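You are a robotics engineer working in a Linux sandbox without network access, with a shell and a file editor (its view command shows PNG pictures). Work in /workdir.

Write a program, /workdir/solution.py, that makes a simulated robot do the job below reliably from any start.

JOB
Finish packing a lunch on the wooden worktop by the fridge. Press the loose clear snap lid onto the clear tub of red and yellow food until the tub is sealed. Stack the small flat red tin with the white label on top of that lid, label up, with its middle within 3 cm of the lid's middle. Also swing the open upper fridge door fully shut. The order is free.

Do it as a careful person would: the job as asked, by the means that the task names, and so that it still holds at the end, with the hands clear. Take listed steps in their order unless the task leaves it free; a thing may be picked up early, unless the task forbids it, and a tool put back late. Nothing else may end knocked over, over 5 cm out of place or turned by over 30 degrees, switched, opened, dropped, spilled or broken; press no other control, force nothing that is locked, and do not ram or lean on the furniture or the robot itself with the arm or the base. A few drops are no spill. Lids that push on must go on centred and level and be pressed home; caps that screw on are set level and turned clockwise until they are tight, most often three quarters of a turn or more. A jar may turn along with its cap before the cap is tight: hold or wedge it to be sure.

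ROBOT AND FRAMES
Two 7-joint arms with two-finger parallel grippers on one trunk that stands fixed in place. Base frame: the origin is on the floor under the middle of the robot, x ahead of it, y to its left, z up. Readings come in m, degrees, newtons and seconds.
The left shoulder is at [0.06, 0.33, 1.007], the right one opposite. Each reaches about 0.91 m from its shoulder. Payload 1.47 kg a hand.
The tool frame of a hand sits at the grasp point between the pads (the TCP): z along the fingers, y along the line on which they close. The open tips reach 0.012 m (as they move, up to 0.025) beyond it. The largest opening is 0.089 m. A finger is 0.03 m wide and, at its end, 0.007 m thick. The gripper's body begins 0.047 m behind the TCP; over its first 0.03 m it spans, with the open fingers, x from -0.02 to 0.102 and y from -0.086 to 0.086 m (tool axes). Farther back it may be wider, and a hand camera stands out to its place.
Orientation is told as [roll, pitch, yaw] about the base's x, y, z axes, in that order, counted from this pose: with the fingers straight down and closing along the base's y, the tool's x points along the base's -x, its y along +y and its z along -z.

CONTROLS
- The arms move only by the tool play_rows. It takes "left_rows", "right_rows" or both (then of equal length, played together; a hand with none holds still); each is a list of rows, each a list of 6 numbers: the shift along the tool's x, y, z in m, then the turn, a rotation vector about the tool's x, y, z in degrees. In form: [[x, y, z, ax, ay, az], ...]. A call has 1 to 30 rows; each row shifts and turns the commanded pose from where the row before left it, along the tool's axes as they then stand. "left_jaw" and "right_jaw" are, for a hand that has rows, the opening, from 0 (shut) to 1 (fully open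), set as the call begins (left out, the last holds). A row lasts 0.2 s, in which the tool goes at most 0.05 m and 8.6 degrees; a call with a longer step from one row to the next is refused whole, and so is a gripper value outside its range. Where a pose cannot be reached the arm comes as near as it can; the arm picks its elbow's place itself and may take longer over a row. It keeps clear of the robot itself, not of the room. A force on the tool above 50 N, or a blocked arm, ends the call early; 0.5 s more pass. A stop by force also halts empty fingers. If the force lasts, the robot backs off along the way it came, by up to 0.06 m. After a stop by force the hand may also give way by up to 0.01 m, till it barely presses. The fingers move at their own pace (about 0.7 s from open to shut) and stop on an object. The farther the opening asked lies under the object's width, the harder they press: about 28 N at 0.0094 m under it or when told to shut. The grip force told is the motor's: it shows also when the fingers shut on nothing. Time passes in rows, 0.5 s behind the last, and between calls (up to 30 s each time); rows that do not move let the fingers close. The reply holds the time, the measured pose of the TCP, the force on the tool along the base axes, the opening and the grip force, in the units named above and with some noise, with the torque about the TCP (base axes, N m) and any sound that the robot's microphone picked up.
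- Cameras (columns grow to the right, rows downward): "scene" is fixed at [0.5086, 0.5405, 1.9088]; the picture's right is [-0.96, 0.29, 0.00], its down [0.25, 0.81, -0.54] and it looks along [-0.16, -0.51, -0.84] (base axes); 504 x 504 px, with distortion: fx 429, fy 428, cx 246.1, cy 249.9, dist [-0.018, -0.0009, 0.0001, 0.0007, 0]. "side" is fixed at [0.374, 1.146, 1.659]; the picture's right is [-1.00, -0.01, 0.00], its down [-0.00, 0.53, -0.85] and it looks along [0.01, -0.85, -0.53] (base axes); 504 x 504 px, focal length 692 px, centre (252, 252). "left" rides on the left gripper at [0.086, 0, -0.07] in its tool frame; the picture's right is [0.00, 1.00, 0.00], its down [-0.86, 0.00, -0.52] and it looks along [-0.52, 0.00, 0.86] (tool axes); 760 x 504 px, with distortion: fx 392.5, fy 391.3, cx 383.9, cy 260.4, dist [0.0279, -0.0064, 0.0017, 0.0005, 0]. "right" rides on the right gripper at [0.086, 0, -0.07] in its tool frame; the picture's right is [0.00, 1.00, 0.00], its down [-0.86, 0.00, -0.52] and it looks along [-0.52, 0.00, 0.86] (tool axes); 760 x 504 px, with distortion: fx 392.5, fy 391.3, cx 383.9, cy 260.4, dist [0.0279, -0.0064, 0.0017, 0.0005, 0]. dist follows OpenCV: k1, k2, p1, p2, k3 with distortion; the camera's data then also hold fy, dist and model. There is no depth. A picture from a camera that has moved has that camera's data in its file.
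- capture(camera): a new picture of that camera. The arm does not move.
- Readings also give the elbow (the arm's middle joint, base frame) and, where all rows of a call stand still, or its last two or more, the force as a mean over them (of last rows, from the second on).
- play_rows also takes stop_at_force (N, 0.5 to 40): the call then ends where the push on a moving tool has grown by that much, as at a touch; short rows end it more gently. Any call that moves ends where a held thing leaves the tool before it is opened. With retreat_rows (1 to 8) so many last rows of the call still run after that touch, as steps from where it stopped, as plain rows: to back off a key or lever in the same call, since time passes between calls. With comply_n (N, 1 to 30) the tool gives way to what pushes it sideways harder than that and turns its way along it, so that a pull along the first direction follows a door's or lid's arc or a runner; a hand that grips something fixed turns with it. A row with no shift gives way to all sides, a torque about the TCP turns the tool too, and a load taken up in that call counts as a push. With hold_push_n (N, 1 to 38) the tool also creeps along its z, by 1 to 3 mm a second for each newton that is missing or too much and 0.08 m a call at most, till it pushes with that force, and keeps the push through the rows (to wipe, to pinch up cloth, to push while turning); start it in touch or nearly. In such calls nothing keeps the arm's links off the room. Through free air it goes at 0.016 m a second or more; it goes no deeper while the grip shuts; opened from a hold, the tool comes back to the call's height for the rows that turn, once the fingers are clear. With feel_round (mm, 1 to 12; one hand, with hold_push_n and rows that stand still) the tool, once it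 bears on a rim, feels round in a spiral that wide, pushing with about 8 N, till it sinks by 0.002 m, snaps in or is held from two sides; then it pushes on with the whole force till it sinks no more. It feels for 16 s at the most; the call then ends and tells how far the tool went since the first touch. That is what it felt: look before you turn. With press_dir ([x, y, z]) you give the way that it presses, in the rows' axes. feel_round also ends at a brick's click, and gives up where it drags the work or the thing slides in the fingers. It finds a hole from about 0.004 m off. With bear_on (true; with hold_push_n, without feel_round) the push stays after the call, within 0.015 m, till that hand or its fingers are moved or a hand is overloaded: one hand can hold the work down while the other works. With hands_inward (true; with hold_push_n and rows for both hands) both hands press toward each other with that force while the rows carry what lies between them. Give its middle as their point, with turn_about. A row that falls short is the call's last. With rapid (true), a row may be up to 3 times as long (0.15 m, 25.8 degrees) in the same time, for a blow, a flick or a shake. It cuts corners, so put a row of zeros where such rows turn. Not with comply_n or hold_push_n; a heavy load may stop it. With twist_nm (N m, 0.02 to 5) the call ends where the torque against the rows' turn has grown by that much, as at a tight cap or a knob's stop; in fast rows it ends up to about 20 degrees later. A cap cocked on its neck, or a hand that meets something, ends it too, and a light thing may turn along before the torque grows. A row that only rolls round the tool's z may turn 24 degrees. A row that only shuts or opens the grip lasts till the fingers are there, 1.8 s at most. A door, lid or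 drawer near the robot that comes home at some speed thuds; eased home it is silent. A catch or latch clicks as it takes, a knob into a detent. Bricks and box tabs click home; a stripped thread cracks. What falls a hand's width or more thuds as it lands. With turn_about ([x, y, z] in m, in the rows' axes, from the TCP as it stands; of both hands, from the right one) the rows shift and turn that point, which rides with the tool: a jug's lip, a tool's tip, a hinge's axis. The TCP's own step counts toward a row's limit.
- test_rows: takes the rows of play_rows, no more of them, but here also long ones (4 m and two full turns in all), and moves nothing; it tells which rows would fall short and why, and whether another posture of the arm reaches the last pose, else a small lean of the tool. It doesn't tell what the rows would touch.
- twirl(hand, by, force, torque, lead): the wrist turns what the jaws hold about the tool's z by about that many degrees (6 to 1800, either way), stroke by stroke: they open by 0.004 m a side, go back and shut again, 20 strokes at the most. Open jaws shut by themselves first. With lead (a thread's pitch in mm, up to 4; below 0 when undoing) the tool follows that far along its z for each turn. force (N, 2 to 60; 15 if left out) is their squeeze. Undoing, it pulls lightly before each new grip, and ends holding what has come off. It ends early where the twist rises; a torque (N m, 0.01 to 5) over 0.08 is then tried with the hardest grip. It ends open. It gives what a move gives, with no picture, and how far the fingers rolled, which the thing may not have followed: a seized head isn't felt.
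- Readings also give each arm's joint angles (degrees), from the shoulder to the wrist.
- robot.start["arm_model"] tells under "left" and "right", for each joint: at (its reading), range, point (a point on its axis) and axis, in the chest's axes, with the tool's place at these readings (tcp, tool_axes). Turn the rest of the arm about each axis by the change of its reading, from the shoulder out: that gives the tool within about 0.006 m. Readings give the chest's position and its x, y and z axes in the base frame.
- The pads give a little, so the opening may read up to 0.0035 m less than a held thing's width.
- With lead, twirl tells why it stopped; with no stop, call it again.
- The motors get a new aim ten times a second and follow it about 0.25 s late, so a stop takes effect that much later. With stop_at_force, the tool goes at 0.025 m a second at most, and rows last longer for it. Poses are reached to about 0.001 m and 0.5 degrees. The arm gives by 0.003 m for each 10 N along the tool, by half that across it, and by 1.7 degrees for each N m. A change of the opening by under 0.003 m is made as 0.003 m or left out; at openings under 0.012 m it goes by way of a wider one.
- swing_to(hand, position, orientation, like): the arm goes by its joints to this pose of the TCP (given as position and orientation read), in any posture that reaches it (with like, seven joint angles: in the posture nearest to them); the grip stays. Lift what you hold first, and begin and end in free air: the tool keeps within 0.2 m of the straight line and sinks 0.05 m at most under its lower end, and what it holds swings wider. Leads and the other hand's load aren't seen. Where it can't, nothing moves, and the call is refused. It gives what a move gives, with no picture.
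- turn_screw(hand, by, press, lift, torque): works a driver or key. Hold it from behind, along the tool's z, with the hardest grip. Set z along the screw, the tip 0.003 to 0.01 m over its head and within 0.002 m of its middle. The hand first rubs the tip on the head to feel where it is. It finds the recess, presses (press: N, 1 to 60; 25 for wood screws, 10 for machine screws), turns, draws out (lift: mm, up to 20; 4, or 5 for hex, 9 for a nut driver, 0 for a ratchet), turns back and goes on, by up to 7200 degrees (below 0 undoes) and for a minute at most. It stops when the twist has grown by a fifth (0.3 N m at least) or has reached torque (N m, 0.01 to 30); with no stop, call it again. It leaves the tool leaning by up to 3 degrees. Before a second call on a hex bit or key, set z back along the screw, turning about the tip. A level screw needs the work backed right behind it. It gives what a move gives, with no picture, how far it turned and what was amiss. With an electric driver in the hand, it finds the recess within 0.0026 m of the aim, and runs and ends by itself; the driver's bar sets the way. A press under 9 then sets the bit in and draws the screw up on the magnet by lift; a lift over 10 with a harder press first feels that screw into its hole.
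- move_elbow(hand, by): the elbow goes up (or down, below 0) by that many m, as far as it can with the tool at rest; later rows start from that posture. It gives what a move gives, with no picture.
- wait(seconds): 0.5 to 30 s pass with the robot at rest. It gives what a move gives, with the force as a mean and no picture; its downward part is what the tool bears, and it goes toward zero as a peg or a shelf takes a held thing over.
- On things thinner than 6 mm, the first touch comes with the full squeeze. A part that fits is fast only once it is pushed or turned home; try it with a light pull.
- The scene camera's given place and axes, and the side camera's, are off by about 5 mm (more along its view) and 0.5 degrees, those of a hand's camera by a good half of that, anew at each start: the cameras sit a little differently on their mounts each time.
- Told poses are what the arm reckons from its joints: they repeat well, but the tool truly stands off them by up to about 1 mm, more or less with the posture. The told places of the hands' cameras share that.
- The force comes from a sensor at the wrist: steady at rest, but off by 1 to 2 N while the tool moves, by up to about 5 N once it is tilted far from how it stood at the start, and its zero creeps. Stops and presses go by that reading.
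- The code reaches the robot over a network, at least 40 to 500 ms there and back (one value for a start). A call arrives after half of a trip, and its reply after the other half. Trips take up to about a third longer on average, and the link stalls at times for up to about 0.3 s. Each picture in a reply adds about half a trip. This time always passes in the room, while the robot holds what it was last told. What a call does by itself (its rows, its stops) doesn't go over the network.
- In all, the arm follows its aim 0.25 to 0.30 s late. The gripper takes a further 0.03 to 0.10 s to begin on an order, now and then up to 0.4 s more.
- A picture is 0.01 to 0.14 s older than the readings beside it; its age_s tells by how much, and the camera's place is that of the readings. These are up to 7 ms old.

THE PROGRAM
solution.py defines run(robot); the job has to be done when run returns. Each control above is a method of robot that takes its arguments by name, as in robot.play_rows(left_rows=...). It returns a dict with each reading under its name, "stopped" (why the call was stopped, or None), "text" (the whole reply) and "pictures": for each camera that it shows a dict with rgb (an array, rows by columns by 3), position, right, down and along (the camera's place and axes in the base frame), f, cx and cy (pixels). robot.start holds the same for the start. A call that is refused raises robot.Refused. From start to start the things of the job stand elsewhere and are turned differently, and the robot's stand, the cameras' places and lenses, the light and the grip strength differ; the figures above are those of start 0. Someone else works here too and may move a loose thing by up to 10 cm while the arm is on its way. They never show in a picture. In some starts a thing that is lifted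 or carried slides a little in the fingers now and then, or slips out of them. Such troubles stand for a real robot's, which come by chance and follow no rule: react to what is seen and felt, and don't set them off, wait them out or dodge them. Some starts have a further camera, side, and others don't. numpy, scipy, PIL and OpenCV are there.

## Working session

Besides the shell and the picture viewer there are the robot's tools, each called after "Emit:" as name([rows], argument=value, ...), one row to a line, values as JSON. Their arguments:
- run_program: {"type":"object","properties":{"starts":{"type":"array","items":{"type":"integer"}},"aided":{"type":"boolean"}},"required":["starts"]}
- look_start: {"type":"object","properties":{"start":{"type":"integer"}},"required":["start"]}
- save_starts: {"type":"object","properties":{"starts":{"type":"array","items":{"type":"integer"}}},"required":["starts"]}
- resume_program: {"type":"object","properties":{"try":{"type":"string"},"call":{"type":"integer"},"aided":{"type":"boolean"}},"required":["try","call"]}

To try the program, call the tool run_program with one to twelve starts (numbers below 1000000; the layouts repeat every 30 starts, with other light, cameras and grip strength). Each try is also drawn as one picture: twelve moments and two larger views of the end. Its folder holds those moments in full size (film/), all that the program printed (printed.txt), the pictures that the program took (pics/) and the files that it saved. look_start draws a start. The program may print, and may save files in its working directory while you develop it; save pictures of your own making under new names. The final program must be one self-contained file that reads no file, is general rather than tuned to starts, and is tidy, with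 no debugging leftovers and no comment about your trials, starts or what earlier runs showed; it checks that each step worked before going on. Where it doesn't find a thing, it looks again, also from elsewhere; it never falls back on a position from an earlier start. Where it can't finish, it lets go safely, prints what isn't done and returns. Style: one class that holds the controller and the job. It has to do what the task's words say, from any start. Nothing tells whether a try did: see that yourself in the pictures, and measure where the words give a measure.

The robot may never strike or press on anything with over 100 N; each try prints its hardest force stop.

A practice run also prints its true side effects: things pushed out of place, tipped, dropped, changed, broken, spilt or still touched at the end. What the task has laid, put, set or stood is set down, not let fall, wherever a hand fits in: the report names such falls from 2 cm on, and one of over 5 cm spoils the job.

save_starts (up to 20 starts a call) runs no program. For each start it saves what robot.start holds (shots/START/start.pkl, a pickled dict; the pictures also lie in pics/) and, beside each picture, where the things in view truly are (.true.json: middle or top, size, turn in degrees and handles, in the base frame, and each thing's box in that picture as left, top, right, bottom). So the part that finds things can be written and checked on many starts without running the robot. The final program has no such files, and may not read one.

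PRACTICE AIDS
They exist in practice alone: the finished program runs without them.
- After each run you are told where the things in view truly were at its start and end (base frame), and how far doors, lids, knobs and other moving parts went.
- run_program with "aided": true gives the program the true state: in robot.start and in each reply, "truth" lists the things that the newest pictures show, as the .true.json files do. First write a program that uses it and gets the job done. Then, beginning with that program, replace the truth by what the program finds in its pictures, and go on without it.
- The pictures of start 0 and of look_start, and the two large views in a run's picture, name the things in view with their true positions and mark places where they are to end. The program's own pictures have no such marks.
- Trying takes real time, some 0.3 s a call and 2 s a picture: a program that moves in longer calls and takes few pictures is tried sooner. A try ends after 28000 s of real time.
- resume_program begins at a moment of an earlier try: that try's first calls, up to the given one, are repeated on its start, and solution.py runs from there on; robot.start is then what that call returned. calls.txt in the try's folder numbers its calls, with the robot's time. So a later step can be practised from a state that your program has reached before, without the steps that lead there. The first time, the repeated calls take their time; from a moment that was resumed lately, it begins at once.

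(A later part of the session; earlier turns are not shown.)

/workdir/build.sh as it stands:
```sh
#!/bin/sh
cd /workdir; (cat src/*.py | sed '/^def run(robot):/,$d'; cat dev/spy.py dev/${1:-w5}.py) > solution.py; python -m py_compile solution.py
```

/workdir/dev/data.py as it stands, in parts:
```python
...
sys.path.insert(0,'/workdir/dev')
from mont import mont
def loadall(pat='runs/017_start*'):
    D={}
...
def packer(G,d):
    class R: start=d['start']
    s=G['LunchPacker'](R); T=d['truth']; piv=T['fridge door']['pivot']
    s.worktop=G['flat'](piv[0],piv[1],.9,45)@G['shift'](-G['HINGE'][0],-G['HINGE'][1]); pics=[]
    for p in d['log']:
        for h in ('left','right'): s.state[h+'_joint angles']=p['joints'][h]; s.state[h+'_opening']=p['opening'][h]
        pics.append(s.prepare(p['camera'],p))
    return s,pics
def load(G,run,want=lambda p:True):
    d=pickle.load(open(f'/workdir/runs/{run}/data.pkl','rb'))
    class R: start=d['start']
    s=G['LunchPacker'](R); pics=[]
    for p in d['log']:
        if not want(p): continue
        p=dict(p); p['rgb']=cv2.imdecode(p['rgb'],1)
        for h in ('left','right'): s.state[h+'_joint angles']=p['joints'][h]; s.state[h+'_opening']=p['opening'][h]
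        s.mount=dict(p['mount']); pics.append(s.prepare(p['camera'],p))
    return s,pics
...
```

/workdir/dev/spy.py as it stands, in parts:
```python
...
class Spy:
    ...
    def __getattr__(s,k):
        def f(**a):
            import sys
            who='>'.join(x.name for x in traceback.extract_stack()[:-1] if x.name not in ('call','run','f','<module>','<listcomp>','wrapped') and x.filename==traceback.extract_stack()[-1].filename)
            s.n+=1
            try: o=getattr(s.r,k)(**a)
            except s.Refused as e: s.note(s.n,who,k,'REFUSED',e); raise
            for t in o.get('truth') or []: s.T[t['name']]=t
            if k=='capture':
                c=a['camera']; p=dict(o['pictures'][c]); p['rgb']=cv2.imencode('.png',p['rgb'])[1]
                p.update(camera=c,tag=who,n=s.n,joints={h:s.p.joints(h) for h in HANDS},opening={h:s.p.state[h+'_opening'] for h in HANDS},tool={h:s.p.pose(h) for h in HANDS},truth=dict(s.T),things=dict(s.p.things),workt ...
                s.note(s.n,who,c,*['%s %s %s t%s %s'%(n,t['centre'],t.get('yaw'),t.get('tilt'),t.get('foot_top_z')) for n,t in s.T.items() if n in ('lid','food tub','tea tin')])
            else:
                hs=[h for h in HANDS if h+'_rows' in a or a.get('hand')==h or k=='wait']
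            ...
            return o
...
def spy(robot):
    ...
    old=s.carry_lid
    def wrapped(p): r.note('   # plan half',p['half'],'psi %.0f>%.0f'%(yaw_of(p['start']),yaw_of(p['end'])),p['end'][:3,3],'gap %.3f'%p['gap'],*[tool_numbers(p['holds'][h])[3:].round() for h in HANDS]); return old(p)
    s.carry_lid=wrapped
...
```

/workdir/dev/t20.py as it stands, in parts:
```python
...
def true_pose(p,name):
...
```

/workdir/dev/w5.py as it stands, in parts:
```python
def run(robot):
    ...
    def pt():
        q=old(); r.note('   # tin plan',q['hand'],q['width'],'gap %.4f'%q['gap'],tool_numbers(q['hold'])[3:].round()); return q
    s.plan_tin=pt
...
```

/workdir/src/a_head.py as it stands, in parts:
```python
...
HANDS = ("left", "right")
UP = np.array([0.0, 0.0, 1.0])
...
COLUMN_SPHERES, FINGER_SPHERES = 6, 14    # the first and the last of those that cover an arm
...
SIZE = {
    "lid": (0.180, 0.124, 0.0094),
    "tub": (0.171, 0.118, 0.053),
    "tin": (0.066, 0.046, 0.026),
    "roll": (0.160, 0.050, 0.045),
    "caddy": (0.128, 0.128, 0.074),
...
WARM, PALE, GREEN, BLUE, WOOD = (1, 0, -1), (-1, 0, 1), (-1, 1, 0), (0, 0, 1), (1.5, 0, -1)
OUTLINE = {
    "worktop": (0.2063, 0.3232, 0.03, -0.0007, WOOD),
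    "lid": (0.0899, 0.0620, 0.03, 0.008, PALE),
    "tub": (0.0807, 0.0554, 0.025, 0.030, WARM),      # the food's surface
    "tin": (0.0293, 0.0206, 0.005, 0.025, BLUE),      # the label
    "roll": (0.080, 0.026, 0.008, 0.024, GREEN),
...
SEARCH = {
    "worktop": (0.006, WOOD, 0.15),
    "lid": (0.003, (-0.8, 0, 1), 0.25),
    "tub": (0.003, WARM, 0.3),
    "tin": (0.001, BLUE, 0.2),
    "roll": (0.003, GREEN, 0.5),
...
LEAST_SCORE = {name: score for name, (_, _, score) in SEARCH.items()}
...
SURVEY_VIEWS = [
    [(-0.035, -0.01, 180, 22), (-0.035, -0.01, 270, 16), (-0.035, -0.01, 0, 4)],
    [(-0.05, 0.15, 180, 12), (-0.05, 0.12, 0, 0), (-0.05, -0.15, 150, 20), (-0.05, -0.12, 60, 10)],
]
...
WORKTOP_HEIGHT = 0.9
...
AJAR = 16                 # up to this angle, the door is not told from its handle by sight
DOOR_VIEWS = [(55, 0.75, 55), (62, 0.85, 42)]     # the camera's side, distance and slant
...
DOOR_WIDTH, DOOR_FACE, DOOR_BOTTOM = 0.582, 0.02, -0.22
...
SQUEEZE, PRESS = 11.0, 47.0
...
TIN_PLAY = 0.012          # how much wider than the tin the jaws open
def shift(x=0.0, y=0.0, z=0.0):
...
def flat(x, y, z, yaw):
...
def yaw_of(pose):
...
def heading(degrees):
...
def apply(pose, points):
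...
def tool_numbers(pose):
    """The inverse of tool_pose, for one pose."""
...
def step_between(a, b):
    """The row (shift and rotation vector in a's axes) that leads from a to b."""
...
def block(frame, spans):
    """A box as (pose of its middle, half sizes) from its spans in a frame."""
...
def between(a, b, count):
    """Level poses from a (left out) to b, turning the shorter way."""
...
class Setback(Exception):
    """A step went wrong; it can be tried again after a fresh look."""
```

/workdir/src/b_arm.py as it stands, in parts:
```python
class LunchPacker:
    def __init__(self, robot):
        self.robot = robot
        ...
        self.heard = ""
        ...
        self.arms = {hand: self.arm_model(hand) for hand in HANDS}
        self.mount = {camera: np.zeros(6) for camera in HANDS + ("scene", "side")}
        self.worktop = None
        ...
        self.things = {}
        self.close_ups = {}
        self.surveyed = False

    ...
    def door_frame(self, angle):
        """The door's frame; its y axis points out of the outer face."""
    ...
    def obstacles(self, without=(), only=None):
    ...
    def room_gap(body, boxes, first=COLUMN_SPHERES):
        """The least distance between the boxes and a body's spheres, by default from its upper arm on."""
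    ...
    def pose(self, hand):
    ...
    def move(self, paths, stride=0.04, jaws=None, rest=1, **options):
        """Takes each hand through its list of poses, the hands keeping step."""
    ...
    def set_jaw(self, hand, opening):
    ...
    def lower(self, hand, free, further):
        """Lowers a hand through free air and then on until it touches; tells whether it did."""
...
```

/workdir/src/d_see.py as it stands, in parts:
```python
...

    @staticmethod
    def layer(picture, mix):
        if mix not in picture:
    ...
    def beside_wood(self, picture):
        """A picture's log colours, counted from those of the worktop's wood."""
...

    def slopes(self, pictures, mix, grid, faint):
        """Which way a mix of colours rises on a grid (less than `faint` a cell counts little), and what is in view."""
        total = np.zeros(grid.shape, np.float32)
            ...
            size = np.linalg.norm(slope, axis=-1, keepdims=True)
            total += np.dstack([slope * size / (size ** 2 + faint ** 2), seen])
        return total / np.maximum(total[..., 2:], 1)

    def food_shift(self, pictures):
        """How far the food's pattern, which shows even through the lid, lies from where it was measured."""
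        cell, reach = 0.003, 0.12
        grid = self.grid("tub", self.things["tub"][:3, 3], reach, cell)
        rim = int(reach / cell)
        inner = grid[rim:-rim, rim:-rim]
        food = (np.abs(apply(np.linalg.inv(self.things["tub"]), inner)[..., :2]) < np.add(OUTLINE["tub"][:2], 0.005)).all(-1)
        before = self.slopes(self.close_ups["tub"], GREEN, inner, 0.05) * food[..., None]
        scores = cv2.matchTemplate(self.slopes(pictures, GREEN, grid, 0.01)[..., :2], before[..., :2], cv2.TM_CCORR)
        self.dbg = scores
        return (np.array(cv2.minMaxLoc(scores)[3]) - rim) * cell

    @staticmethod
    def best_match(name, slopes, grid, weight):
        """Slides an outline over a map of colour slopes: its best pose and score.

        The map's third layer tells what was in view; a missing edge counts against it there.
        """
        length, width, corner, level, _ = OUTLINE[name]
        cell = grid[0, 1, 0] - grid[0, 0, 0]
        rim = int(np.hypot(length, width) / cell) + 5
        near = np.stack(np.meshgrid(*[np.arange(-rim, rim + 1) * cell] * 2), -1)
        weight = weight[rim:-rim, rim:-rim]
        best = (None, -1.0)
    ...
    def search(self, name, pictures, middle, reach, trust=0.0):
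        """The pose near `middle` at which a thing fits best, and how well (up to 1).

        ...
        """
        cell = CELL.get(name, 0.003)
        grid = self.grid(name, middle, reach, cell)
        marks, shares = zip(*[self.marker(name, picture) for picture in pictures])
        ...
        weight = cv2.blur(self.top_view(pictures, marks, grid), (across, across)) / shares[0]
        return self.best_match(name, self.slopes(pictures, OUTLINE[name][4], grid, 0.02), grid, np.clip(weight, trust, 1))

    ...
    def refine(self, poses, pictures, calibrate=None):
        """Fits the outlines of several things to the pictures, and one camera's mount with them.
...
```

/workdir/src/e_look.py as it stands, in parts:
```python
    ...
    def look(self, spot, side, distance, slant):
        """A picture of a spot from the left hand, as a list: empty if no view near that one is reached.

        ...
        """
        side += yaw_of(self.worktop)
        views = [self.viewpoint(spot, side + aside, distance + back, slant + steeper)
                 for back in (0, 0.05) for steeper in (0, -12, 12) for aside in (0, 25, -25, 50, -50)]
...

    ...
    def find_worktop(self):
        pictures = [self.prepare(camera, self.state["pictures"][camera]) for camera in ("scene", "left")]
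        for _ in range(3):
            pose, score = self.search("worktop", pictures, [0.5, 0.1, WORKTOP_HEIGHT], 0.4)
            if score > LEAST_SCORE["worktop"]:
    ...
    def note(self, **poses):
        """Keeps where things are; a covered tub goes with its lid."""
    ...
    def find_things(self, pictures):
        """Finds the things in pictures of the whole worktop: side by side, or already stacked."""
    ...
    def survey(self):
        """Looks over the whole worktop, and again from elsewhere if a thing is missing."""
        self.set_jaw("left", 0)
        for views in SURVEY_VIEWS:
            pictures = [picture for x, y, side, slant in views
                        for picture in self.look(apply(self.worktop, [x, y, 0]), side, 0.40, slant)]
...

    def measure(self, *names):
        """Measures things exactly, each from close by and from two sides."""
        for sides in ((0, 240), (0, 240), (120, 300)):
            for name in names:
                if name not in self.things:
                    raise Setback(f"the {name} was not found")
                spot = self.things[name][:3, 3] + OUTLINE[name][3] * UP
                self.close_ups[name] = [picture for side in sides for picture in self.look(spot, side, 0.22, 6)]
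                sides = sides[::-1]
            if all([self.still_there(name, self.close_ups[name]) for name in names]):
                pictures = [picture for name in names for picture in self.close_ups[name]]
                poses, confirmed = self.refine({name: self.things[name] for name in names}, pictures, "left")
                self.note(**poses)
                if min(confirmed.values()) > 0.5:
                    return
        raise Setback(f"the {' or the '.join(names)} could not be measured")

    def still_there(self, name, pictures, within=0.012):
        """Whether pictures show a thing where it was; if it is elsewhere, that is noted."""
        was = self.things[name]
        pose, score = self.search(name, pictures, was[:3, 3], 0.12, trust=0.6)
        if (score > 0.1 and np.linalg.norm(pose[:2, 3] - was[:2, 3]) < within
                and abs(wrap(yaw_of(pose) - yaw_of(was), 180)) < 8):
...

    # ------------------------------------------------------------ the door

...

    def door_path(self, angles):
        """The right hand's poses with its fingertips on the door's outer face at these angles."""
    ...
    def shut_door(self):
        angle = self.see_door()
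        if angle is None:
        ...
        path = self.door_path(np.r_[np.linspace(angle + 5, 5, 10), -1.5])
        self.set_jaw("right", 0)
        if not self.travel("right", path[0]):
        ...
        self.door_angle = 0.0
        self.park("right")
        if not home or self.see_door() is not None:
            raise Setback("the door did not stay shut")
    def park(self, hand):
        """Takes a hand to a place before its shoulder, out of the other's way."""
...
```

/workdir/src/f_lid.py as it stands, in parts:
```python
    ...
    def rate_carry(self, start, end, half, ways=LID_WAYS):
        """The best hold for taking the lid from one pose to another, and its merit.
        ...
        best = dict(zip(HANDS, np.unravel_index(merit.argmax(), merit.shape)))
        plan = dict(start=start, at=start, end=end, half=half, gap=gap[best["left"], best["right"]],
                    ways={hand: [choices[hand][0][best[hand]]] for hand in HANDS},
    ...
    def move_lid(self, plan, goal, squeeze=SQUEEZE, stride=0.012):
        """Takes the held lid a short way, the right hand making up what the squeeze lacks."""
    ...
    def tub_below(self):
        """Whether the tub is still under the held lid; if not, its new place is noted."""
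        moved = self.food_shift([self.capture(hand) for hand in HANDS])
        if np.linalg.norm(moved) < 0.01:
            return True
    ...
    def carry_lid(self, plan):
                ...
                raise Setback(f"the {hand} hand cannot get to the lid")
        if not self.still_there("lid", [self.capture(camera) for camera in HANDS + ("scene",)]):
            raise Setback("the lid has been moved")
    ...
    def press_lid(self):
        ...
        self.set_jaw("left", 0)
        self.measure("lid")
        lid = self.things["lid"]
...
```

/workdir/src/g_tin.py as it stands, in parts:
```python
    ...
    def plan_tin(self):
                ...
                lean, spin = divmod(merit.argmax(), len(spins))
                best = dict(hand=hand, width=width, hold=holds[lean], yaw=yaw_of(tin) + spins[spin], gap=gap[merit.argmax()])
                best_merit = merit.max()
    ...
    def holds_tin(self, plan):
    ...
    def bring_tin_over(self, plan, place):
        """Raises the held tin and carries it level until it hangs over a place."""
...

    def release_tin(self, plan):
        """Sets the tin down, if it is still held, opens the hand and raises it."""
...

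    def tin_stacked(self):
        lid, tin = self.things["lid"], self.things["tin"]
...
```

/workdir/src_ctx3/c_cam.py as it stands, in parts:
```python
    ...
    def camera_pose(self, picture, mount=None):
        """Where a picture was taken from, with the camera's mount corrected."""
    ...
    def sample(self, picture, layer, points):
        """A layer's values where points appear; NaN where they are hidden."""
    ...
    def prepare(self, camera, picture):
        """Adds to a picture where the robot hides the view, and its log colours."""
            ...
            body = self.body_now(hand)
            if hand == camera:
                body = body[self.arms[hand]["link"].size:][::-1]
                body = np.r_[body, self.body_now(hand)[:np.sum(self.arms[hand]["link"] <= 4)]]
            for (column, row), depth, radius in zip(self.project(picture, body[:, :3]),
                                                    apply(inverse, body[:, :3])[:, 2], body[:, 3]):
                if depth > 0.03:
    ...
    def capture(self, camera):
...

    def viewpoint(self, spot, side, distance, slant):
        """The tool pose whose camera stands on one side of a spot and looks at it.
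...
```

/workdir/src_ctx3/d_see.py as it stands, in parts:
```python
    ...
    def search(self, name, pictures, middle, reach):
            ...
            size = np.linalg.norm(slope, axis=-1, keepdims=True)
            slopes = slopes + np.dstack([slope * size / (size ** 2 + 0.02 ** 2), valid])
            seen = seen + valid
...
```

```bash
cd /workdir && cat > dev/ed.py <<'E'
def sub(p,old,new):
    s=open(p).read(); assert s.count(old)==1,(p,old,s.count(old)); open(p,'w').write(s.replace(old,new))
def cut(p,a,b,new):
    s=open(p).read(); i=s.index(a); j=s.index(b,i); open(p,'w').write(s[:i]+new+s[j:])
E
PYTHONPATH=dev python - <<'E'
from ed import *
sub('src/b_arm.py','''        self.close_ups = {}
''','''        self.doubted = {}
''')
sub('src/d_see.py','''        cell = CELL.get(name, 0.003)
''','''        cell, mix, _ = SEARCH[name]
''')
sub('src/d_see.py','self.slopes(pictures, OUTLINE[name][4], grid, 0.02)','self.slopes(pictures, mix, grid)')
sub('src/d_see.py','''    def slopes(self, pictures, mix, grid, faint):
        """Which way a mix of colours rises on a grid (less than `faint` a cell counts little), and what is in view."""''','''    def slopes(self, pictures, mix, grid):
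        """Which way a mix of colours rises on a grid (faint slopes count little), and what is in view."""''')
sub('src/d_see.py','faint ** 2','0.02 ** 2')
cut('src/d_see.py','    def food_shift','    @staticmethod\n    def best_match','''    def food_shift(self, pictures):
        """The least shift of the tub that accounts for the bright food that pictures show beside the lid."""
        cell, tub = 0.005, self.things["tub"]
        grid = self.grid("tub", tub[:3, 3], 0.1, cell).reshape(-1, 3)
        levels = WORKTOP_HEIGHT + np.linspace(0, 0.075, 16)
        sights = []
        for picture in pictures:
            colour = self.beside_wood(picture)
            food = (colour @ WARM > 0.6) & (colour[..., 0] > -0.6)
            eye = self.camera_pose(picture)[:3, 3]
            rays = grid[self.sample(picture, food.astype(np.float32), grid) > 0.9] - eye
            points = eye + rays[:, None] * ((levels - eye[2]) / rays[:, 2:])[..., None]
            sights.append(np.insert(points, 3, 0.005 if picture["camera"] in HANDS else 0.015, axis=2))
        sights = np.concatenate(sights)
        sights = sights[(self.room_gap(sights, self.obstacles(only="worktop"), 0) < 0)
                        & (self.room_gap(sights, self.obstacles(without=("worktop", "lid", "tub")), 0) > 0.005)]
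        length, width, _, level, _ = OUTLINE["tub"]
        spans = (-length, length), (-width, width), (0, level)
        shifts = np.mgrid[-0.1:0.1:21j, -0.1:0.1:21j].reshape(2, -1).T
        stray = [np.sum(self.room_gap(sights, [block(shift(*offset) @ tub, spans)], 0) > 0) for offset in shifts]
        return shifts[np.argmin(np.multiply(stray, cell ** 2) + 0.005 * np.linalg.norm(shifts, axis=1))]

''')
cut('src/c_cam.py','            if hand == camera:','            for (column, row), depth','''            if hand == camera:
                body = np.r_[body[:np.sum(self.arms[hand]["link"] <= 4)], body[-FINGER_SPHERES:]]
            if self.state[hand + "_grasp_force"] > 10 and self.state[hand + "_opening"] > 0.02:
                body = np.r_[body, [[*apply(self.pose(hand), [0, 0, 0.006]), 0.04]]]     # what it holds
''')
sub('src/c_cam.py','''    def viewpoint(''','''    def capture_all(self, *hands):
        """Pictures from these hands and from the fixed cameras."""
        fixed = [camera for camera in self.robot.start["pictures"] if camera not in HANDS]
        return [self.capture(camera) for camera in (*fixed, *hands)]

    def viewpoint(''')
cut('src/e_look.py','    def measure(','    def still_there','''    def measure(self, *names):
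        """Measures things exactly, each from close by and from two sides."""
        for sides in ((0, 240), (0, 240), (120, 300)):
            close_ups = {}
            for name in names:
                if name not in self.things:
                    raise Setback(f"the {name} was not found")
                spot = self.things[name][:3, 3] + OUTLINE[name][3] * UP
                close_ups[name] = [picture for side in sides for picture in self.look(spot, side, 0.22, 6)]
                sides = sides[::-1]
            if all([self.still_there(name, close_ups[name]) for name in names]):
                poses, confirmed = self.refine({name: self.things[name] for name in names},
                                               sum(close_ups.values(), []), "left")
                self.note(**poses)
                if min(confirmed.values()) > 0.5:
                    return
        raise Setback(f"the {' or the '.join(names)} could not be measured")

''')
sub('src/e_look.py','0.12, trust=0.6)\n        if (score','0.12, trust=0.3 if name == "tin" else 0.6)\n        if (score')
cut('src/e_look.py','    # ------------------------------------------------------------ the door','    def door_path','''    def doubt(self, name):
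        """Whether to heed a sign that a thing has gone: not if it was measured again right there after the last."""
        was, self.doubted[name] = self.doubted.get(name), self.things[name]
        return was is None or np.linalg.norm(was[:2, 3] - self.things[name][:2, 3]) > 0.006

    # ------------------------------------------------------------ the door

    def see_door(self, views):
        """The angle at which the door's pale free end stands out from the dark floor; None if it is at most ajar."""
        angles = np.arange(AJAR, 80, 0.5)
        across = np.array([(DOOR_WIDTH - 0.04, -0.035), (DOOR_WIDTH - 0.015, -0.035),
                           (DOOR_WIDTH + 0.015, 0.012), (DOOR_WIDTH + 0.04, 0.012)])
        points = np.array([[(x, y, DOOR_BOTTOM + z) for z in np.linspace(0.02, 0.2, 10)] for x, y in across])
        points = np.array([apply(self.door_frame(angle), points) for angle in angles])
        spot = apply(self.door_frame(25), [DOOR_WIDTH, 0, DOOR_BOTTOM + 0.07])
        for picture in (picture for view in views for picture in self.look(spot, *view)):
            light = self.sample(picture, picture["log"].mean(2), points)
            contrast = np.nan_to_num(light[:, :2].min(1) - light[:, 2:].max(1))
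            contrast = np.clip(contrast, -0.5, 0.8).mean(1)
            if contrast.max() > 0.2:
                return float(angles[contrast > 0.8 * contrast.max()].mean())
        return None

''')
cut('src/e_look.py','        angle = self.see_door()','        self.set_jaw("right", 0)','''        angle = self.see_door(DOOR_VIEWS)
        if angle is None and self.door_angle is None:
            raise Setback("the open door was not found")
        self.door_angle = angle or AJAR
        path = self.door_path(np.r_[np.linspace(self.door_angle + 5, 5, 10), -1.5])
''')
sub('src/e_look.py','self.see_door() is not None','self.see_door(DOOR_VIEWS[:1])')
sub('src/f_lid.py','''        moved = self.food_shift([self.capture(hand) for hand in HANDS])
        if np.linalg.norm(moved) < 0.01:''','''        moved = self.food_shift(self.capture_all(*HANDS))
        if not moved.any() or not self.doubt("tub"):''')
sub('src/f_lid.py','''[self.capture(camera) for camera in HANDS + ("scene",)]''','self.capture_all(*HANDS)')
sub('src/f_lid.py','''plan = dict(start=start, at=start, end=end, half=half, gap=gap[best["left"], best["right"]],''','''plan = dict(start=start, at=start, end=end, half=half,''')
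cut('src/g_tin.py','    def release_tin','    def tin_stacked','''    def carry_tin(self, plan):
        """Takes the held tin over the lid's middle, following the lid if it is moved; or back, if the lid is lost."""
        for _ in range(3):
            place = flat(*apply(self.things["lid"], [0, 0, SIZE["lid"][2]]), plan["yaw"])
            self.bring_tin_over(plan, place)
            try:
                if self.still_there("lid", self.capture_all(plan["hand"])):
                    return place
            except Setback:
                if not self.doubt("lid"):
                    return place
                break
        self.bring_tin_over(plan, self.things["tin"])
        raise Setback("the tub is no longer where it was")

    def release_tin(self, plan):
        """Sets the tin down, if it is still held, opens the hand and raises it."""
        hand = plan["hand"]
        if self.holds_tin(plan):
            self.lower(hand, 0, (self.pose(hand) @ np.linalg.inv(plan["hold"]))[2, 3] - WORKTOP_HEIGHT + 0.003)
        self.set_jaw(hand, plan["width"] + TIN_PLAY)
        self.move({hand: [shift(z=0.06) @ self.pose(hand)]}, stride=0.012)

''')
cut('src/g_tin.py','                for _ in range(3):\n                    place','            self.park("right")\n        self.measure','''                self.note(tin=self.carry_tin(plan))
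            finally:
                self.release_tin(plan)
''')
sub('src/g_tin.py',', gap=gap[merit.argmax()])',')')
sub('src/e_look.py','''        self.set_jaw("left", 0)
        for views in SURVEY_VIEWS:''','''        for views in SURVEY_VIEWS:''')
sub('src/e_look.py','''        side += yaw_of(self.worktop)
''','''        self.set_jaw("left", 0)
        side += yaw_of(self.worktop)
''')
sub('src/f_lid.py','''        self.set_jaw("left", 0)
        self.measure("lid")''','''        self.measure("lid")''')
sub('dev/spy.py',''','gap %.3f'%p['gap']''','')
sub('dev/spy.py',"tool={h:","grip={h:s.p.state[h+'_grasp_force'] for h in HANDS},tool={h:")
sub('dev/w5.py',",'gap %.4f'%q['gap']",'')
sub('dev/data.py',"        s.mount=dict(p['mount']); pics.append","""        for h in ('left','right'):
            s.state[h+'_grasp_force']=p['grip'][h] if 'grip' in p else 20*(p['tag'].endswith('stack_tin>capture') and h=='left')
            s.state[h+'_position']=p['tool'][h][:3,3]; s.state[h+'_orientation']=Rotation.from_matrix(p['tool'][h][:3,:3]@np.diag([-1.,1,-1])).as_euler('xyz',degrees=True)
        s.mount=dict(p['mount']); pics.append""")
sub('dev/data.py',"from mont import mont","from mont import mont\nfrom scipy.spatial.transform import Rotation")
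E
sed -n '/def stack_tin/,/the job/p' src/g_tin.py; python dev/t20.py '02[48]*' lid 0.6 | grep -o 'ol^[^|]*' | tr '\n' ' '
```

```text
    def stack_tin(self):
        if not self.covered():
            raise Setback("the sealed tub was not found")
        self.measure("lid", "tin")
        if not self.tin_stacked():
            plan = self.plan_tin()
            try:
                self.take_tin(plan)
                self.note(tin=self.carry_tin(plan))
            finally:
                self.release_tin(plan)
            self.park("right")
        self.measure("tin", "lid")
        if not self.tin_stacked():
            raise Setback("the tin is not in the lid's middle")

    # ------------------------------------------------------------- the job
ol^:211 0.35  ol^:107 0.24(ERR6)  ol^:153 0.30  ol^:145 0.21  ol^:109 0.31  ol^:146 0.37(ERR7)  ol^:141 0.15(ERR11)  ol^:101 0.40  
```

```bash
cd /workdir && cat > dev/t24.py <<'E'
from t20 import *
import glob
def apparent(s,p,T):
    out=[]
    for n in ('lid','tub','tin'):
        pose,sc=s.search(n,[p],T[n][:3,3],0.04,1.0)
        q,c=s.refine({n:pose},[p]); out.append('%s %s s%.2f'%(n,((q[n][:2,3]-T[n][:2,3])*1e3).round(),sc))
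    return ' '.join(out)
for f in sorted(glob.glob('runs/02[48]*/data.pkl')):
    run=f.split('/')[1]; s,pics=load(G,run,lambda p:p['n']<36)
    sv=[p for p in pics if 'survey' in p['tag']]; nxt=[p for p in pics if p['n']>sv[-1]['n']][0]
    s.state=dict(s.robot.start); at(s,nxt); T={n:true_pose(sv[0],n) for n in ('lid','tub','tin')}
    for cam in ('scene','side'):
        p=s.prepare(cam,s.robot.start['pictures'][cam]); s.mount[cam]=np.zeros(6)
        print(run,cam,'raw   ',apparent(s,p,T))
        things={n:s.things[n] for n in ('lid','tub','tin')}
        for _ in range(2): _,c=s.refine(dict(things,worktop=s.worktop),sv+[p],cam)
        print(run,cam,'joint ',apparent(s,p,T),s.mount[cam].round(3))
E
python dev/t24.py
```

```text
024_start120 scene raw    lid [-2. -4.] s0.77 tub [-3. -4.] s0.70 tin [-4. -4.] s0.90
024_start120 scene joint  lid [-0. -1.] s0.77 tub [-1. -1.] s0.71 tin [-2. -2.] s0.90 [ 0.001 -0.    -0.001 -0.19  -0.091  0.327]
024_start120 side raw    lid [-7.  5.] s0.63 tub [-40.  36.] s0.47 tin [-9. 10.] s0.64
024_start120 side joint  lid [-1. -1.] s0.62 tub [-32.  31.] s0.48 tin [ 1. -2.] s0.66 [ 0.001 -0.001 -0.002  0.381 -0.058 -0.222]
024_start133 scene raw    lid [9. 0.] s0.79 tub [ 9. -2.] s0.89 tin [11. -4.] s0.94
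024_start133 scene joint  lid [0. 1.] s0.77 tub [ 0. -0.] s0.87 tin [-4.  2.] s0.95 [0.001 0.003 0.01  0.202 0.462 0.006]
024_start133 side raw    lid [2. 6.] s0.66 tub [-27.  43.] s0.46 tin [-5. 19.] s0.60
024_start133 side joint  lid [-0.  1.] s0.68 tub [-1.  0.] s0.49 tin [-8.  8.] s0.60 [-0.003 -0.001  0.     0.109  0.639  0.19 ]
028_start121 scene raw    lid [  6. -10.] s0.83 tub [  5. -11.] s0.83 tin [  8. -16.] s0.88
028_start121 scene joint  lid [-1.  1.] s0.82 tub [-1.  2.] s0.78 tin [1. 2.] s0.90 [-0.001  0.     0.003 -0.418 -0.073 -0.817]
028_start121 side raw    lid [-5. 23.] s0.34 tub [-1. 12.] s0.43 tin [-2. 22.] s0.63
028_start121 side joint  lid [-8. 16.] s0.27 tub [-2. -1.] s0.45 tin [-1.  4.] s0.61 [0.001 0.    0.001 0.175 0.241 0.429]
028_start122 scene raw    lid [7. 8.] s0.82 tub [5. 6.] s0.87 tin [4. 5.] s0.92
028_start122 scene joint  lid [1. 1.] s0.82 tub [1. 1.] s0.87 tin [2. 1.] s0.92 [ 0.001 -0.002  0.003  0.23  -0.231 -0.756]
028_start122 side raw    lid [ 2. -2.] s0.73 tub [-14.  25.] s0.40 tin [ -1. -10.] s0.58
028_start122 side joint  lid [1. 1.] s0.76 tub [-14.  32.] s0.39 tin [-2.  9.] s0.61 [ 0.004 -0.004 -0.    -0.291 -0.198 -0.278]
028_start123 scene raw    lid [ 3. -0.] s0.71 tub [3. 1.] s0.81 tin [5. 5.] s0.90
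028_start123 scene joint  lid [-1. -0.] s0.71 tub [-1.  2.] s0.80 tin [0. 6.] s0.90 [ 0.001  0.001  0.006  0.054  0.19  -0.13 ]
028_start123 side raw    lid [-13.   2.] s0.36 tub [-35.   4.] s0.42 tin [-4. -5.] s0.71
028_start123 side joint  lid [-9.  6.] s0.37 tub [-29.  10.] s0.42 tin [1. 5.] s0.72 [-0.002 -0.003  0.001 -0.134 -0.127  0.35 ]
028_start124 scene raw    lid [-5.  5.] s0.75 tub [-6.  5.] s0.72 tin [-5.  5.] s0.91
028_start124 scene joint  lid [-1.  1.] s0.76 tub [-1.  1.] s0.73 tin [-1.  0.] s0.91 [ 0.001 -0.     0.004  0.107 -0.274  0.242]
028_start124 side raw    lid [ 1. -2.] s0.32 tub [-16.  19.] s0.33 tin [ 4. -6.] s0.62
028_start124 side joint  lid [ 1. -2.] s0.33 tub [-21.  26.] s0.33 tin [-0. -1.] s0.62 [-0.001 -0.002  0.001 -0.075 -0.037 -0.333]
028_start125 scene raw    lid [ 13. -15.] s0.78 tub [ 13. -14.] s0.79 tin [ 18. -14.] s0.91
028_start125 scene joint  lid [ 19. -20.] s0.76 tub [ 19. -21.] s0.79 tin [ 23. -23.] s0.90 [-0.    -0.001  0.003  0.184 -0.11   0.679]
028_start125 side raw    lid [-1. -0.] s0.74 tub [-7. 35.] s0.67 tin [ 2. -2.] s0.87
028_start125 side joint  lid [-0. -1.] s0.72 tub [-7. 32.] s0.67 tin [ 0. -1.] s0.88 [-0.002  0.002  0.005  0.121  0.133 -0.137]
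028_start126 scene raw    lid [-6. -5.] s0.77 tub [-6. -4.] s0.81 tin [-1. -4.] s0.88
028_start126 scene joint  lid [-1. -2.] s0.75 tub [-1.  1.] s0.80 tin [3. 2.] s0.89 [-0.001  0.001  0.004 -0.191 -0.117 -0.084]
028_start126 side raw    lid [-1. -2.] s0.72 tub [-2. -4.] s0.35 tin [ 2. -5.] s0.80
028_start126 side joint  lid [-1. -2.] s0.72 tub [-16.  20.] s0.32 tin [4. 6.] s0.76 [-0.    -0.004  0.005 -0.474 -0.079 -0.473]
```

```bash
cd /workdir && PYTHONPATH=dev python - <<'E'
from ed import *
sub('src/e_look.py','''        self.note(**poses)

    def survey(self):''','''        self.note(**poses)
        self.align_scene(poses, pictures)

    def align_scene(self, poses, pictures):
        """Corrects the scene camera's mount, so that it shows things where the hand's pictures do."""
        scene = self.capture("scene")
        seen, score = self.search("worktop", [scene], self.worktop[:3, 3], 0.04)
        if score > LEAST_SCORE["worktop"]:
            eye = shift(*(self.worktop - seen)[:3, 3]) @ self.camera_pose(scene)
            self.mount["scene"] = step_between(self.camera_pose(scene, np.zeros(6)), eye)
            self.refine(dict(poses, worktop=self.worktop), pictures + [scene], "scene")

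    def survey(self):''')
cut('src/c_cam.py','    def capture_all','    def viewpoint','''    def glance(self, *hands):
        """Pictures from the scene camera and from these hands, as they stand."""
        return [self.capture(camera) for camera in ("scene", *hands)]

''')
sub('src/f_lid.py','self.still_there("lid", self.capture_all(*HANDS))','self.still_there("lid", self.glance(*HANDS))')
sub('src/f_lid.py','self.food_shift(self.capture_all(*HANDS))','self.food_shift(self.glance(*HANDS))')
sub('src/g_tin.py','self.capture_all(plan["hand"])','self.glance(plan["hand"])')
sub('src/d_see.py','0.005 if picture["camera"] in HANDS else 0.015','0.006')
E
cat > dev/t24.py <<'E'
from t20 import *
import glob
def apparent(s,p,T):
    out=[]
    for n in ('lid','tub','tin'):
        pose,sc=s.search(n,[p],T[n][:3,3],0.04,1.0)
        q,c=s.refine({n:pose},[p]); out.append('%s %s s%.2f'%(n,((q[n][:2,3]-T[n][:2,3])*1e3).round(),sc))
    return ' '.join(out)
for f in sorted(glob.glob('runs/02[48]*/data.pkl')):
    run=f.split('/')[1]; s,pics=load(G,run,lambda p:p['n']<36)
    sv=[p for p in pics if 'survey' in p['tag']]; nxt=[p for p in pics if p['n']>sv[-1]['n']][0]
    s.state=dict(s.robot.start); at(s,nxt); T={n:true_pose(sv[0],n) for n in ('lid','tub','tin')}
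    p=s.prepare('scene',s.robot.start['pictures']['scene']); s.capture=lambda c:p
    t=time.time(); s.find_things(sv)
    print(run,apparent(s,p,T),s.mount['scene'].round(3),'%.0fs'%(time.time()-t),[(n,((s.things[n]-T[n])[:2,3]*1e3).round()) for n in T])
E
python dev/t24.py
```

```text
024_start120 lid [-0. -1.] s0.77 tub [-1. -1.] s0.70 tin [-3. -2.] s0.90 [ 0.001 -0.    -0.    -0.208 -0.056  0.348] 12s [('lid', array([-3., -3.])), ('tub', array([-2., -2.])), ('tin', array([-3., -1.]))]
024_start133 lid [0. 1.] s0.77 tub [ 0. -0.] s0.87 tin [-4.  2.] s0.95 [0.001 0.003 0.01  0.196 0.502 0.088] 11s [('lid', array([0., 1.])), ('tub', array([-1., -1.])), ('tin', array([-2.,  1.]))]
028_start121 lid [-1.  1.] s0.82 tub [-1.  2.] s0.78 tin [1. 2.] s0.90 [-0.001  0.     0.003 -0.417 -0.075 -0.823] 11s [('lid', array([-1.,  1.])), ('tub', array([-1.,  1.])), ('tin', array([-1.,  3.]))]
028_start122 lid [1. 1.] s0.82 tub [1. 2.] s0.87 tin [2. 1.] s0.92 [ 0.001 -0.002  0.003  0.228 -0.23  -0.779] 13s [('lid', array([1., 1.])), ('tub', array([1., 1.])), ('tin', array([1., 4.]))]
028_start123 lid [-1. -0.] s0.71 tub [-1.  2.] s0.80 tin [0. 6.] s0.90 [ 0.001  0.001  0.006  0.053  0.188 -0.136] 11s [('lid', array([-1., -0.])), ('tub', array([-1.,  1.])), ('tin', array([-0.,  3.]))]
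028_start124 lid [-1.  1.] s0.76 tub [-1.  1.] s0.73 tin [-1.  0.] s0.91 [ 0.001 -0.     0.004  0.105 -0.273  0.246] 11s [('lid', array([-1.,  1.])), ('tub', array([-0.,  1.])), ('tin', array([-1.,  0.]))]
028_start125 lid [ 0. -1.] s0.76 tub [-1.  0.] s0.74 tin [ 1. -1.] s0.92 [ 0.001  0.001  0.003 -0.485  0.647  0.324] 11s [('lid', array([-0., -1.])), ('tub', array([ 1., -0.])), ('tin', array([-0., -1.]))]
028_start126 lid [-1. -2.] s0.75 tub [-0.  1.] s0.80 tin [5. 3.] s0.89 [-0.001  0.     0.002 -0.206 -0.164 -0.218] 9s [('lid', array([-4., -4.])), ('tub', array([0., 0.])), ('tin', array([0., 5.]))]
```

```bash
cd /workdir && PYTHONPATH=dev python - <<'E'
from ed import *
sub('src/b_arm.py','HANDS + ("scene", "side")}','HANDS + ("scene",)}')
E
cat > dev/w9.py <<'E'
def run(robot):
    r,s=spy(robot); t0=time.time(); s.mount['side']=np.zeros(6); P={}; rng=np.random.default_rng(int(abs(robot.start['left_position'][0])*1e4))
    old=s.plan_tin
    def pt():
        q=old(); r.note('   # tin plan',q['hand'],q['width'],tool_numbers(q['hold'])[3:].round()); return q
    s.plan_tin=pt
    cl=s.carry_lid
    def carry(plan): P['plan']=plan; return cl(plan)
    s.carry_lid=carry
    sd=s.see_door
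    def see(views): sd(DOOR_VIEWS[1:]); return sd(views)
    s.see_door=see
    fs=s.food_shift
    def f(p):
        v=fs(p); t=np.array(r.T['food tub']['centre'][:2])-s.things['tub'][:2,3]; r.note('   # food_shift',v,'true',t); return t*(np.linalg.norm(t)>0.008)
    s.food_shift=f
    tb=s.tub_below
    def excursion():
        plan=P['plan']; home=plan['at']; tub=s.things['tub']; a0=rng.uniform(0,360); n=0
        if not P.get('done'):
          P['done']=1
          for k in range(8):
            off=shift(*(rng.choice([0.02,0.03,0.045,0.06,0.09])*heading(a0+45*k)))
            spots=apply(off@home,np.mgrid[-0.09:0.09:7j,-0.09:0.09:7j,0:0:1j].reshape(3,-1).T)
            if s.room_gap(np.c_[spots,np.full(len(spots),0.005)],s.obstacles(without=('worktop','lid','tub')),0)<0: continue
            s.things['tub']=off@tub
            if s.rate_carry(off@home,off@home,plan['half'],plan['ways'])[1]>-0.005:
                for q in between(plan['at'],shift(z=0.003)@off@home,3): s.move_lid(plan,q,7)
                s.glance(*HANDS); s.capture('side')
          s.things['tub']=tub
          for q in between(plan['at'],home,3): s.move_lid(plan,q,SQUEEZE/2)
          s.capture('side')
        return tb()
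    s.tub_below=excursion
    try: s.run()
    finally:
        r.note('END real %.0f s'%(time.time()-t0))
        pickle.dump(dict(start=dict(robot.start),log=r.log,truth=r.T),open('data.pkl','wb'))
E
./build.sh w9
```

```text
(no output)
```

Emit:
run_program(starts=[127,128,129,130,131,132], aided=true)

```text
start 127: the program ran to its end; ended at 627 s after 447 calls; force stops 0; side effects: none; picture: runs/029_start127/film.png
truly, at the start (base frame, m): fridge door middle [0.669, -0.622, 1.262], turned to 35.0 degrees (shut 0.0, open 112.0); food tub middle [0.453, 0.199, 0.927], turned -53.0 degrees; tea tin middle [0.602, 0.094, 0.913], turned -101.0 degrees; lid middle [0.332, 0.332, 0.905], turned 45.0 degrees; caddy lid middle [0.757, 0.218, 0.968], turned 45.0 degrees; bin bag roll middle [0.63, 0.36, 0.922], turned 135.0 degrees
truly, at the end (base frame, m): fridge door middle [0.755, -0.471, 1.262], turned to 0.0 degrees (shut 0.0, open 112.0); food tub middle [0.453, 0.199, 0.927], turned -53.0 degrees; tea tin middle [0.602, 0.094, 0.913], turned -101.0 degrees; lid middle [0.364, 0.278, 0.938], turned 73.0 degrees; bin bag roll middle [0.63, 0.36, 0.922], turned 135.0 degrees; utensil unit top drawer middle [0.505, 0.346, 0.767], slid to 0.0 (shut 0.0, open 0.384)
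truly, parts that move: fridge door turns from 0 (shut) to 112 (open) degrees: 35 at the start, -0 to 35 on the way, 0 at the end; utensil unit top drawer slides from 0 (shut) to 384 (open) mm: 0 at the start, 0 to 0 on the way, 0 at the end; utensil unit middle drawer slides from 0 (shut) to 384 (open) mm: 0 at the start, 0 to 0 on the way, 0 at the end; minute timer knob turns from 0 (shut) to 300 (open) degrees: 0 at the start, 0 to 0 on the way, 0 at the end; contact grill dial turns from 0 (shut) to 160 (open) degrees: 0 at the start, 0 to 0 on the way, 0 at the end; contact grill lid turns from 0 (shut) to 98 (open) degrees: -0 at the start, -0 to -0 on the way, -0 at the end; warming drawer knob turns from 0 (shut) to 80 (open) degrees: -0 at the start, -0 to -0 on the way, -0 at the end
Setback (seal the tub): the lid slipped out
Setback (seal the tub): the lid is not to be seen where it was
Setback (seal the tub): the lid was not found
Setback (seal the tub): the lid was not found
NOT DONE (seal the tub): the lid is not to be seen where it was
NOT DONE (stack the tin): the tub is not sealed

start 128: the program ran to its end; ended at 257 s after 163 calls; force stops 0; side effects: none; picture: runs/029_start128/film.png
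truly, at the start (base frame, m): fridge door middle [0.704, -0.657, 1.262], turned to 35.0 degrees (shut 0.0, open 112.0); food tub middle [0.537, 0.201, 0.927], turned 107.0 degrees; tea tin middle [0.617, -0.053, 0.913], turned -7.0 degrees; lid middle [0.368, 0.297, 0.905], turned 45.0 degrees; bin bag roll middle [0.654, 0.271, 0.922], turned 135.0 degrees
truly, at the end (base frame, m): fridge door middle [0.791, -0.506, 1.262], turned to 0.0 degrees (shut 0.0, open 112.0); food tub middle [0.537, 0.201, 0.927], turned 107.0 degrees; tea tin middle [0.537, 0.199, 0.97], turned -6.0 degrees; lid middle [0.537, 0.201, 0.952], turned 108.0 degrees; bin bag roll middle [0.654, 0.271, 0.922], turned 135.0 degrees; utensil unit top drawer middle [0.54, 0.311, 0.767], slid to 0.0 (shut 0.0, open 0.384); minute timer knob middle [0.528, 0.639, 0.889], turned to 0.0 degrees (shut 0.0, open 300.0)
truly, parts that move: fridge door turns from 0 (shut) to 112 (open) degrees: 35 at the start, -0 to 35 on the way, 0 at the end; utensil unit top drawer slides from 0 (shut) to 384 (open) mm: 0 at the start, 0 to 0 on the way, 0 at the end; minute timer knob turns from 0 (shut) to 300 (open) degrees: 0 at the start, 0 to 0 on the way, 0 at the end; contact grill dial turns from 0 (shut) to 160 (open) degrees: 0 at the start, 0 to 0 on the way, 0 at the end; warming drawer knob turns from 0 (shut) to 80 (open) degrees: -0 at the start, -0 to -0 on the way, -0 at the end; utensil unit middle drawer slides from 0 (shut) to 384 (open) mm: 0 at the start, 0 to 0 on the way, 0 at the end

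start 129: the program ran to its end; ended at 279 s after 173 calls; force stops 0; side effects: none; picture: runs/029_start129/film.png
truly, at the start (base frame, m): fridge door middle [0.669, -0.622, 1.262], turned to 35.0 degrees (shut 0.0, open 112.0); food tub middle [0.477, 0.204, 0.927], turned 112.0 degrees; tea tin middle [0.608, 0.008, 0.913], turned 163.0 degrees; lid middle [0.332, 0.332, 0.905], turned 45.0 degrees; bin bag roll middle [0.619, 0.308, 0.922], turned 135.0 degrees; caddy lid middle [0.746, 0.166, 0.968], turned 45.0 degrees
truly, at the end (base frame, m): fridge door middle [0.755, -0.471, 1.262], turned to 0.0 degrees (shut 0.0, open 112.0); food tub middle [0.477, 0.204, 0.927], turned 112.0 degrees; tea tin middle [0.478, 0.204, 0.97], turned 162.0 degrees; lid middle [0.477, 0.204, 0.952], turned 112.0 degrees; bin bag roll middle [0.619, 0.308, 0.922], turned 135.0 degrees; utensil unit top drawer middle [0.505, 0.346, 0.767], slid to 0.0 (shut 0.0, open 0.384)
truly, parts that move: fridge door turns from 0 (shut) to 112 (open) degrees: 35 at the start, -0 to 35 on the way, 0 at the end; utensil unit top drawer slides from 0 (shut) to 384 (open) mm: 0 at the start, 0 to 0 on the way, 0 at the end; minute timer knob turns from 0 (shut) to 300 (open) degrees: 0 at the start, 0 to 0 on the way, 0 at the end; contact grill dial turns from 0 (shut) to 160 (open) degrees: 0 at the start, 0 to 0 on the way, 0 at the end; warming drawer knob turns from 0 (shut) to 80 (open) degrees: -0 at the start, -0 to -0 on the way, -0 at the end; utensil unit middle drawer slides from 0 (shut) to 384 (open) mm: 0 at the start, 0 to 0 on the way, 0 at the end

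start 130: the program ran to its end; ended at 336 s after 226 calls; force stops 0; side effects: none; picture: runs/029_start130/film.png
truly, at the start (base frame, m): fridge door middle [0.669, -0.622, 1.262], turned to 35.0 degrees (shut 0.0, open 112.0); food tub middle [0.515, 0.24, 0.927], turned 119.0 degrees; tea tin middle [0.653, 0.112, 0.913], turned -8.0 degrees; lid middle [0.332, 0.332, 0.905], turned 45.0 degrees
truly, at the end (base frame, m): fridge door middle [0.755, -0.471, 1.262], turned to 0.0 degrees (shut 0.0, open 112.0); food tub middle [0.515, 0.24, 0.927], turned 119.0 degrees; tea tin middle [0.516, 0.24, 0.97], turned -8.0 degrees; lid middle [0.515, 0.24, 0.952], turned -61.0 degrees; bin bag roll middle [0.677, 0.366, 0.922], turned 135.0 degrees
truly, parts that move: fridge door turns from 0 (shut) to 112 (open) degrees: 35 at the start, -0 to 35 on the way, 0 at the end; contact grill lid turns from 0 (shut) to 98 (open) degrees: -0 at the start, -0 to -0 on the way, -0 at the end

start 131: the program ran to its end; ended at 350 s after 200 calls; force stops 0; side effects: none; picture: runs/029_start131/film.png
truly, at the start (base frame, m): fridge door middle [0.669, -0.693, 1.262], turned to 35.0 degrees (shut 0.0, open 112.0); food tub middle [0.525, 0.124, 0.927], turned -150.0 degrees; tea tin middle [0.635, -0.068, 0.913], turned 8.0 degrees; lid middle [0.332, 0.262, 0.905], turned 45.0 degrees
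truly, at the end (base frame, m): fridge door middle [0.755, -0.542, 1.262], turned to 0.0 degrees (shut 0.0, open 112.0); food tub middle [0.525, 0.124, 0.927], turned -150.0 degrees; tea tin middle [0.525, 0.124, 0.97], turned -83.0 degrees; lid middle [0.525, 0.124, 0.952], turned 31.0 degrees; bin bag roll middle [0.62, 0.3, 0.922], turned 135.0 degrees; minute timer knob middle [0.493, 0.603, 0.889], turned to 0.0 degrees (shut 0.0, open 300.0); utensil unit top drawer middle [0.505, 0.275, 0.767], slid to 0.0 (shut 0.0, open 0.384)
truly, parts that move: fridge door turns from 0 (shut) to 112 (open) degrees: 35 at the start, -0 to 35 on the way, 0 at the end; utensil unit top drawer slides from 0 (shut) to 384 (open) mm: 0 at the start, 0 to 0 on the way, 0 at the end; minute timer knob turns from 0 (shut) to 300 (open) degrees: 0 at the start, 0 to 0 on the way, 0 at the end; contact grill dial turns from 0 (shut) to 160 (open) degrees: 0 at the start, 0 to 0 on the way, 0 at the end; utensil unit middle drawer slides from 0 (shut) to 384 (open) mm: 0 at the start, 0 to 0 on the way, 0 at the end; warming drawer knob turns from 0 (shut) to 80 (open) degrees: -0 at the start, -0 to -0 on the way, -0 at the end
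Setback (stack the tin): the tin slipped out

start 132: the program ran to its end; ended at 317 s after 179 calls; force stops 0; side effects: none; picture: runs/029_start132/film.png
truly, at the start (base frame, m): fridge door middle [0.704, -0.657, 1.262], turned to 35.0 degrees (shut 0.0, open 112.0); food tub middle [0.541, 0.23, 0.927], turned 76.0 degrees; tea tin middle [0.689, 0.046, 0.913], turned 99.0 degrees; lid middle [0.368, 0.297, 0.905], turned 45.0 degrees; bin bag roll middle [0.711, 0.329, 0.922], turned 135.0 degrees; caddy lid middle [0.838, 0.187, 0.968], turned 45.0 degrees
truly, at the end (base frame, m): fridge door middle [0.791, -0.506, 1.262], turned to 0.0 degrees (shut 0.0, open 112.0); food tub middle [0.542, 0.229, 0.927], turned 76.0 degrees; tea tin middle [0.543, 0.228, 0.97], turned 104.0 degrees; lid middle [0.542, 0.229, 0.952], turned 76.0 degrees; bin bag roll middle [0.711, 0.329, 0.922], turned 135.0 degrees
truly, parts that move: fridge door turns from 0 (shut) to 112 (open) degrees: 35 at the start, -0 to 35 on the way, 0 at the end; contact grill lid turns from 0 (shut) to 98 (open) degrees: -0 at the start, -0 to -0 on the way, -0 at the end
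```

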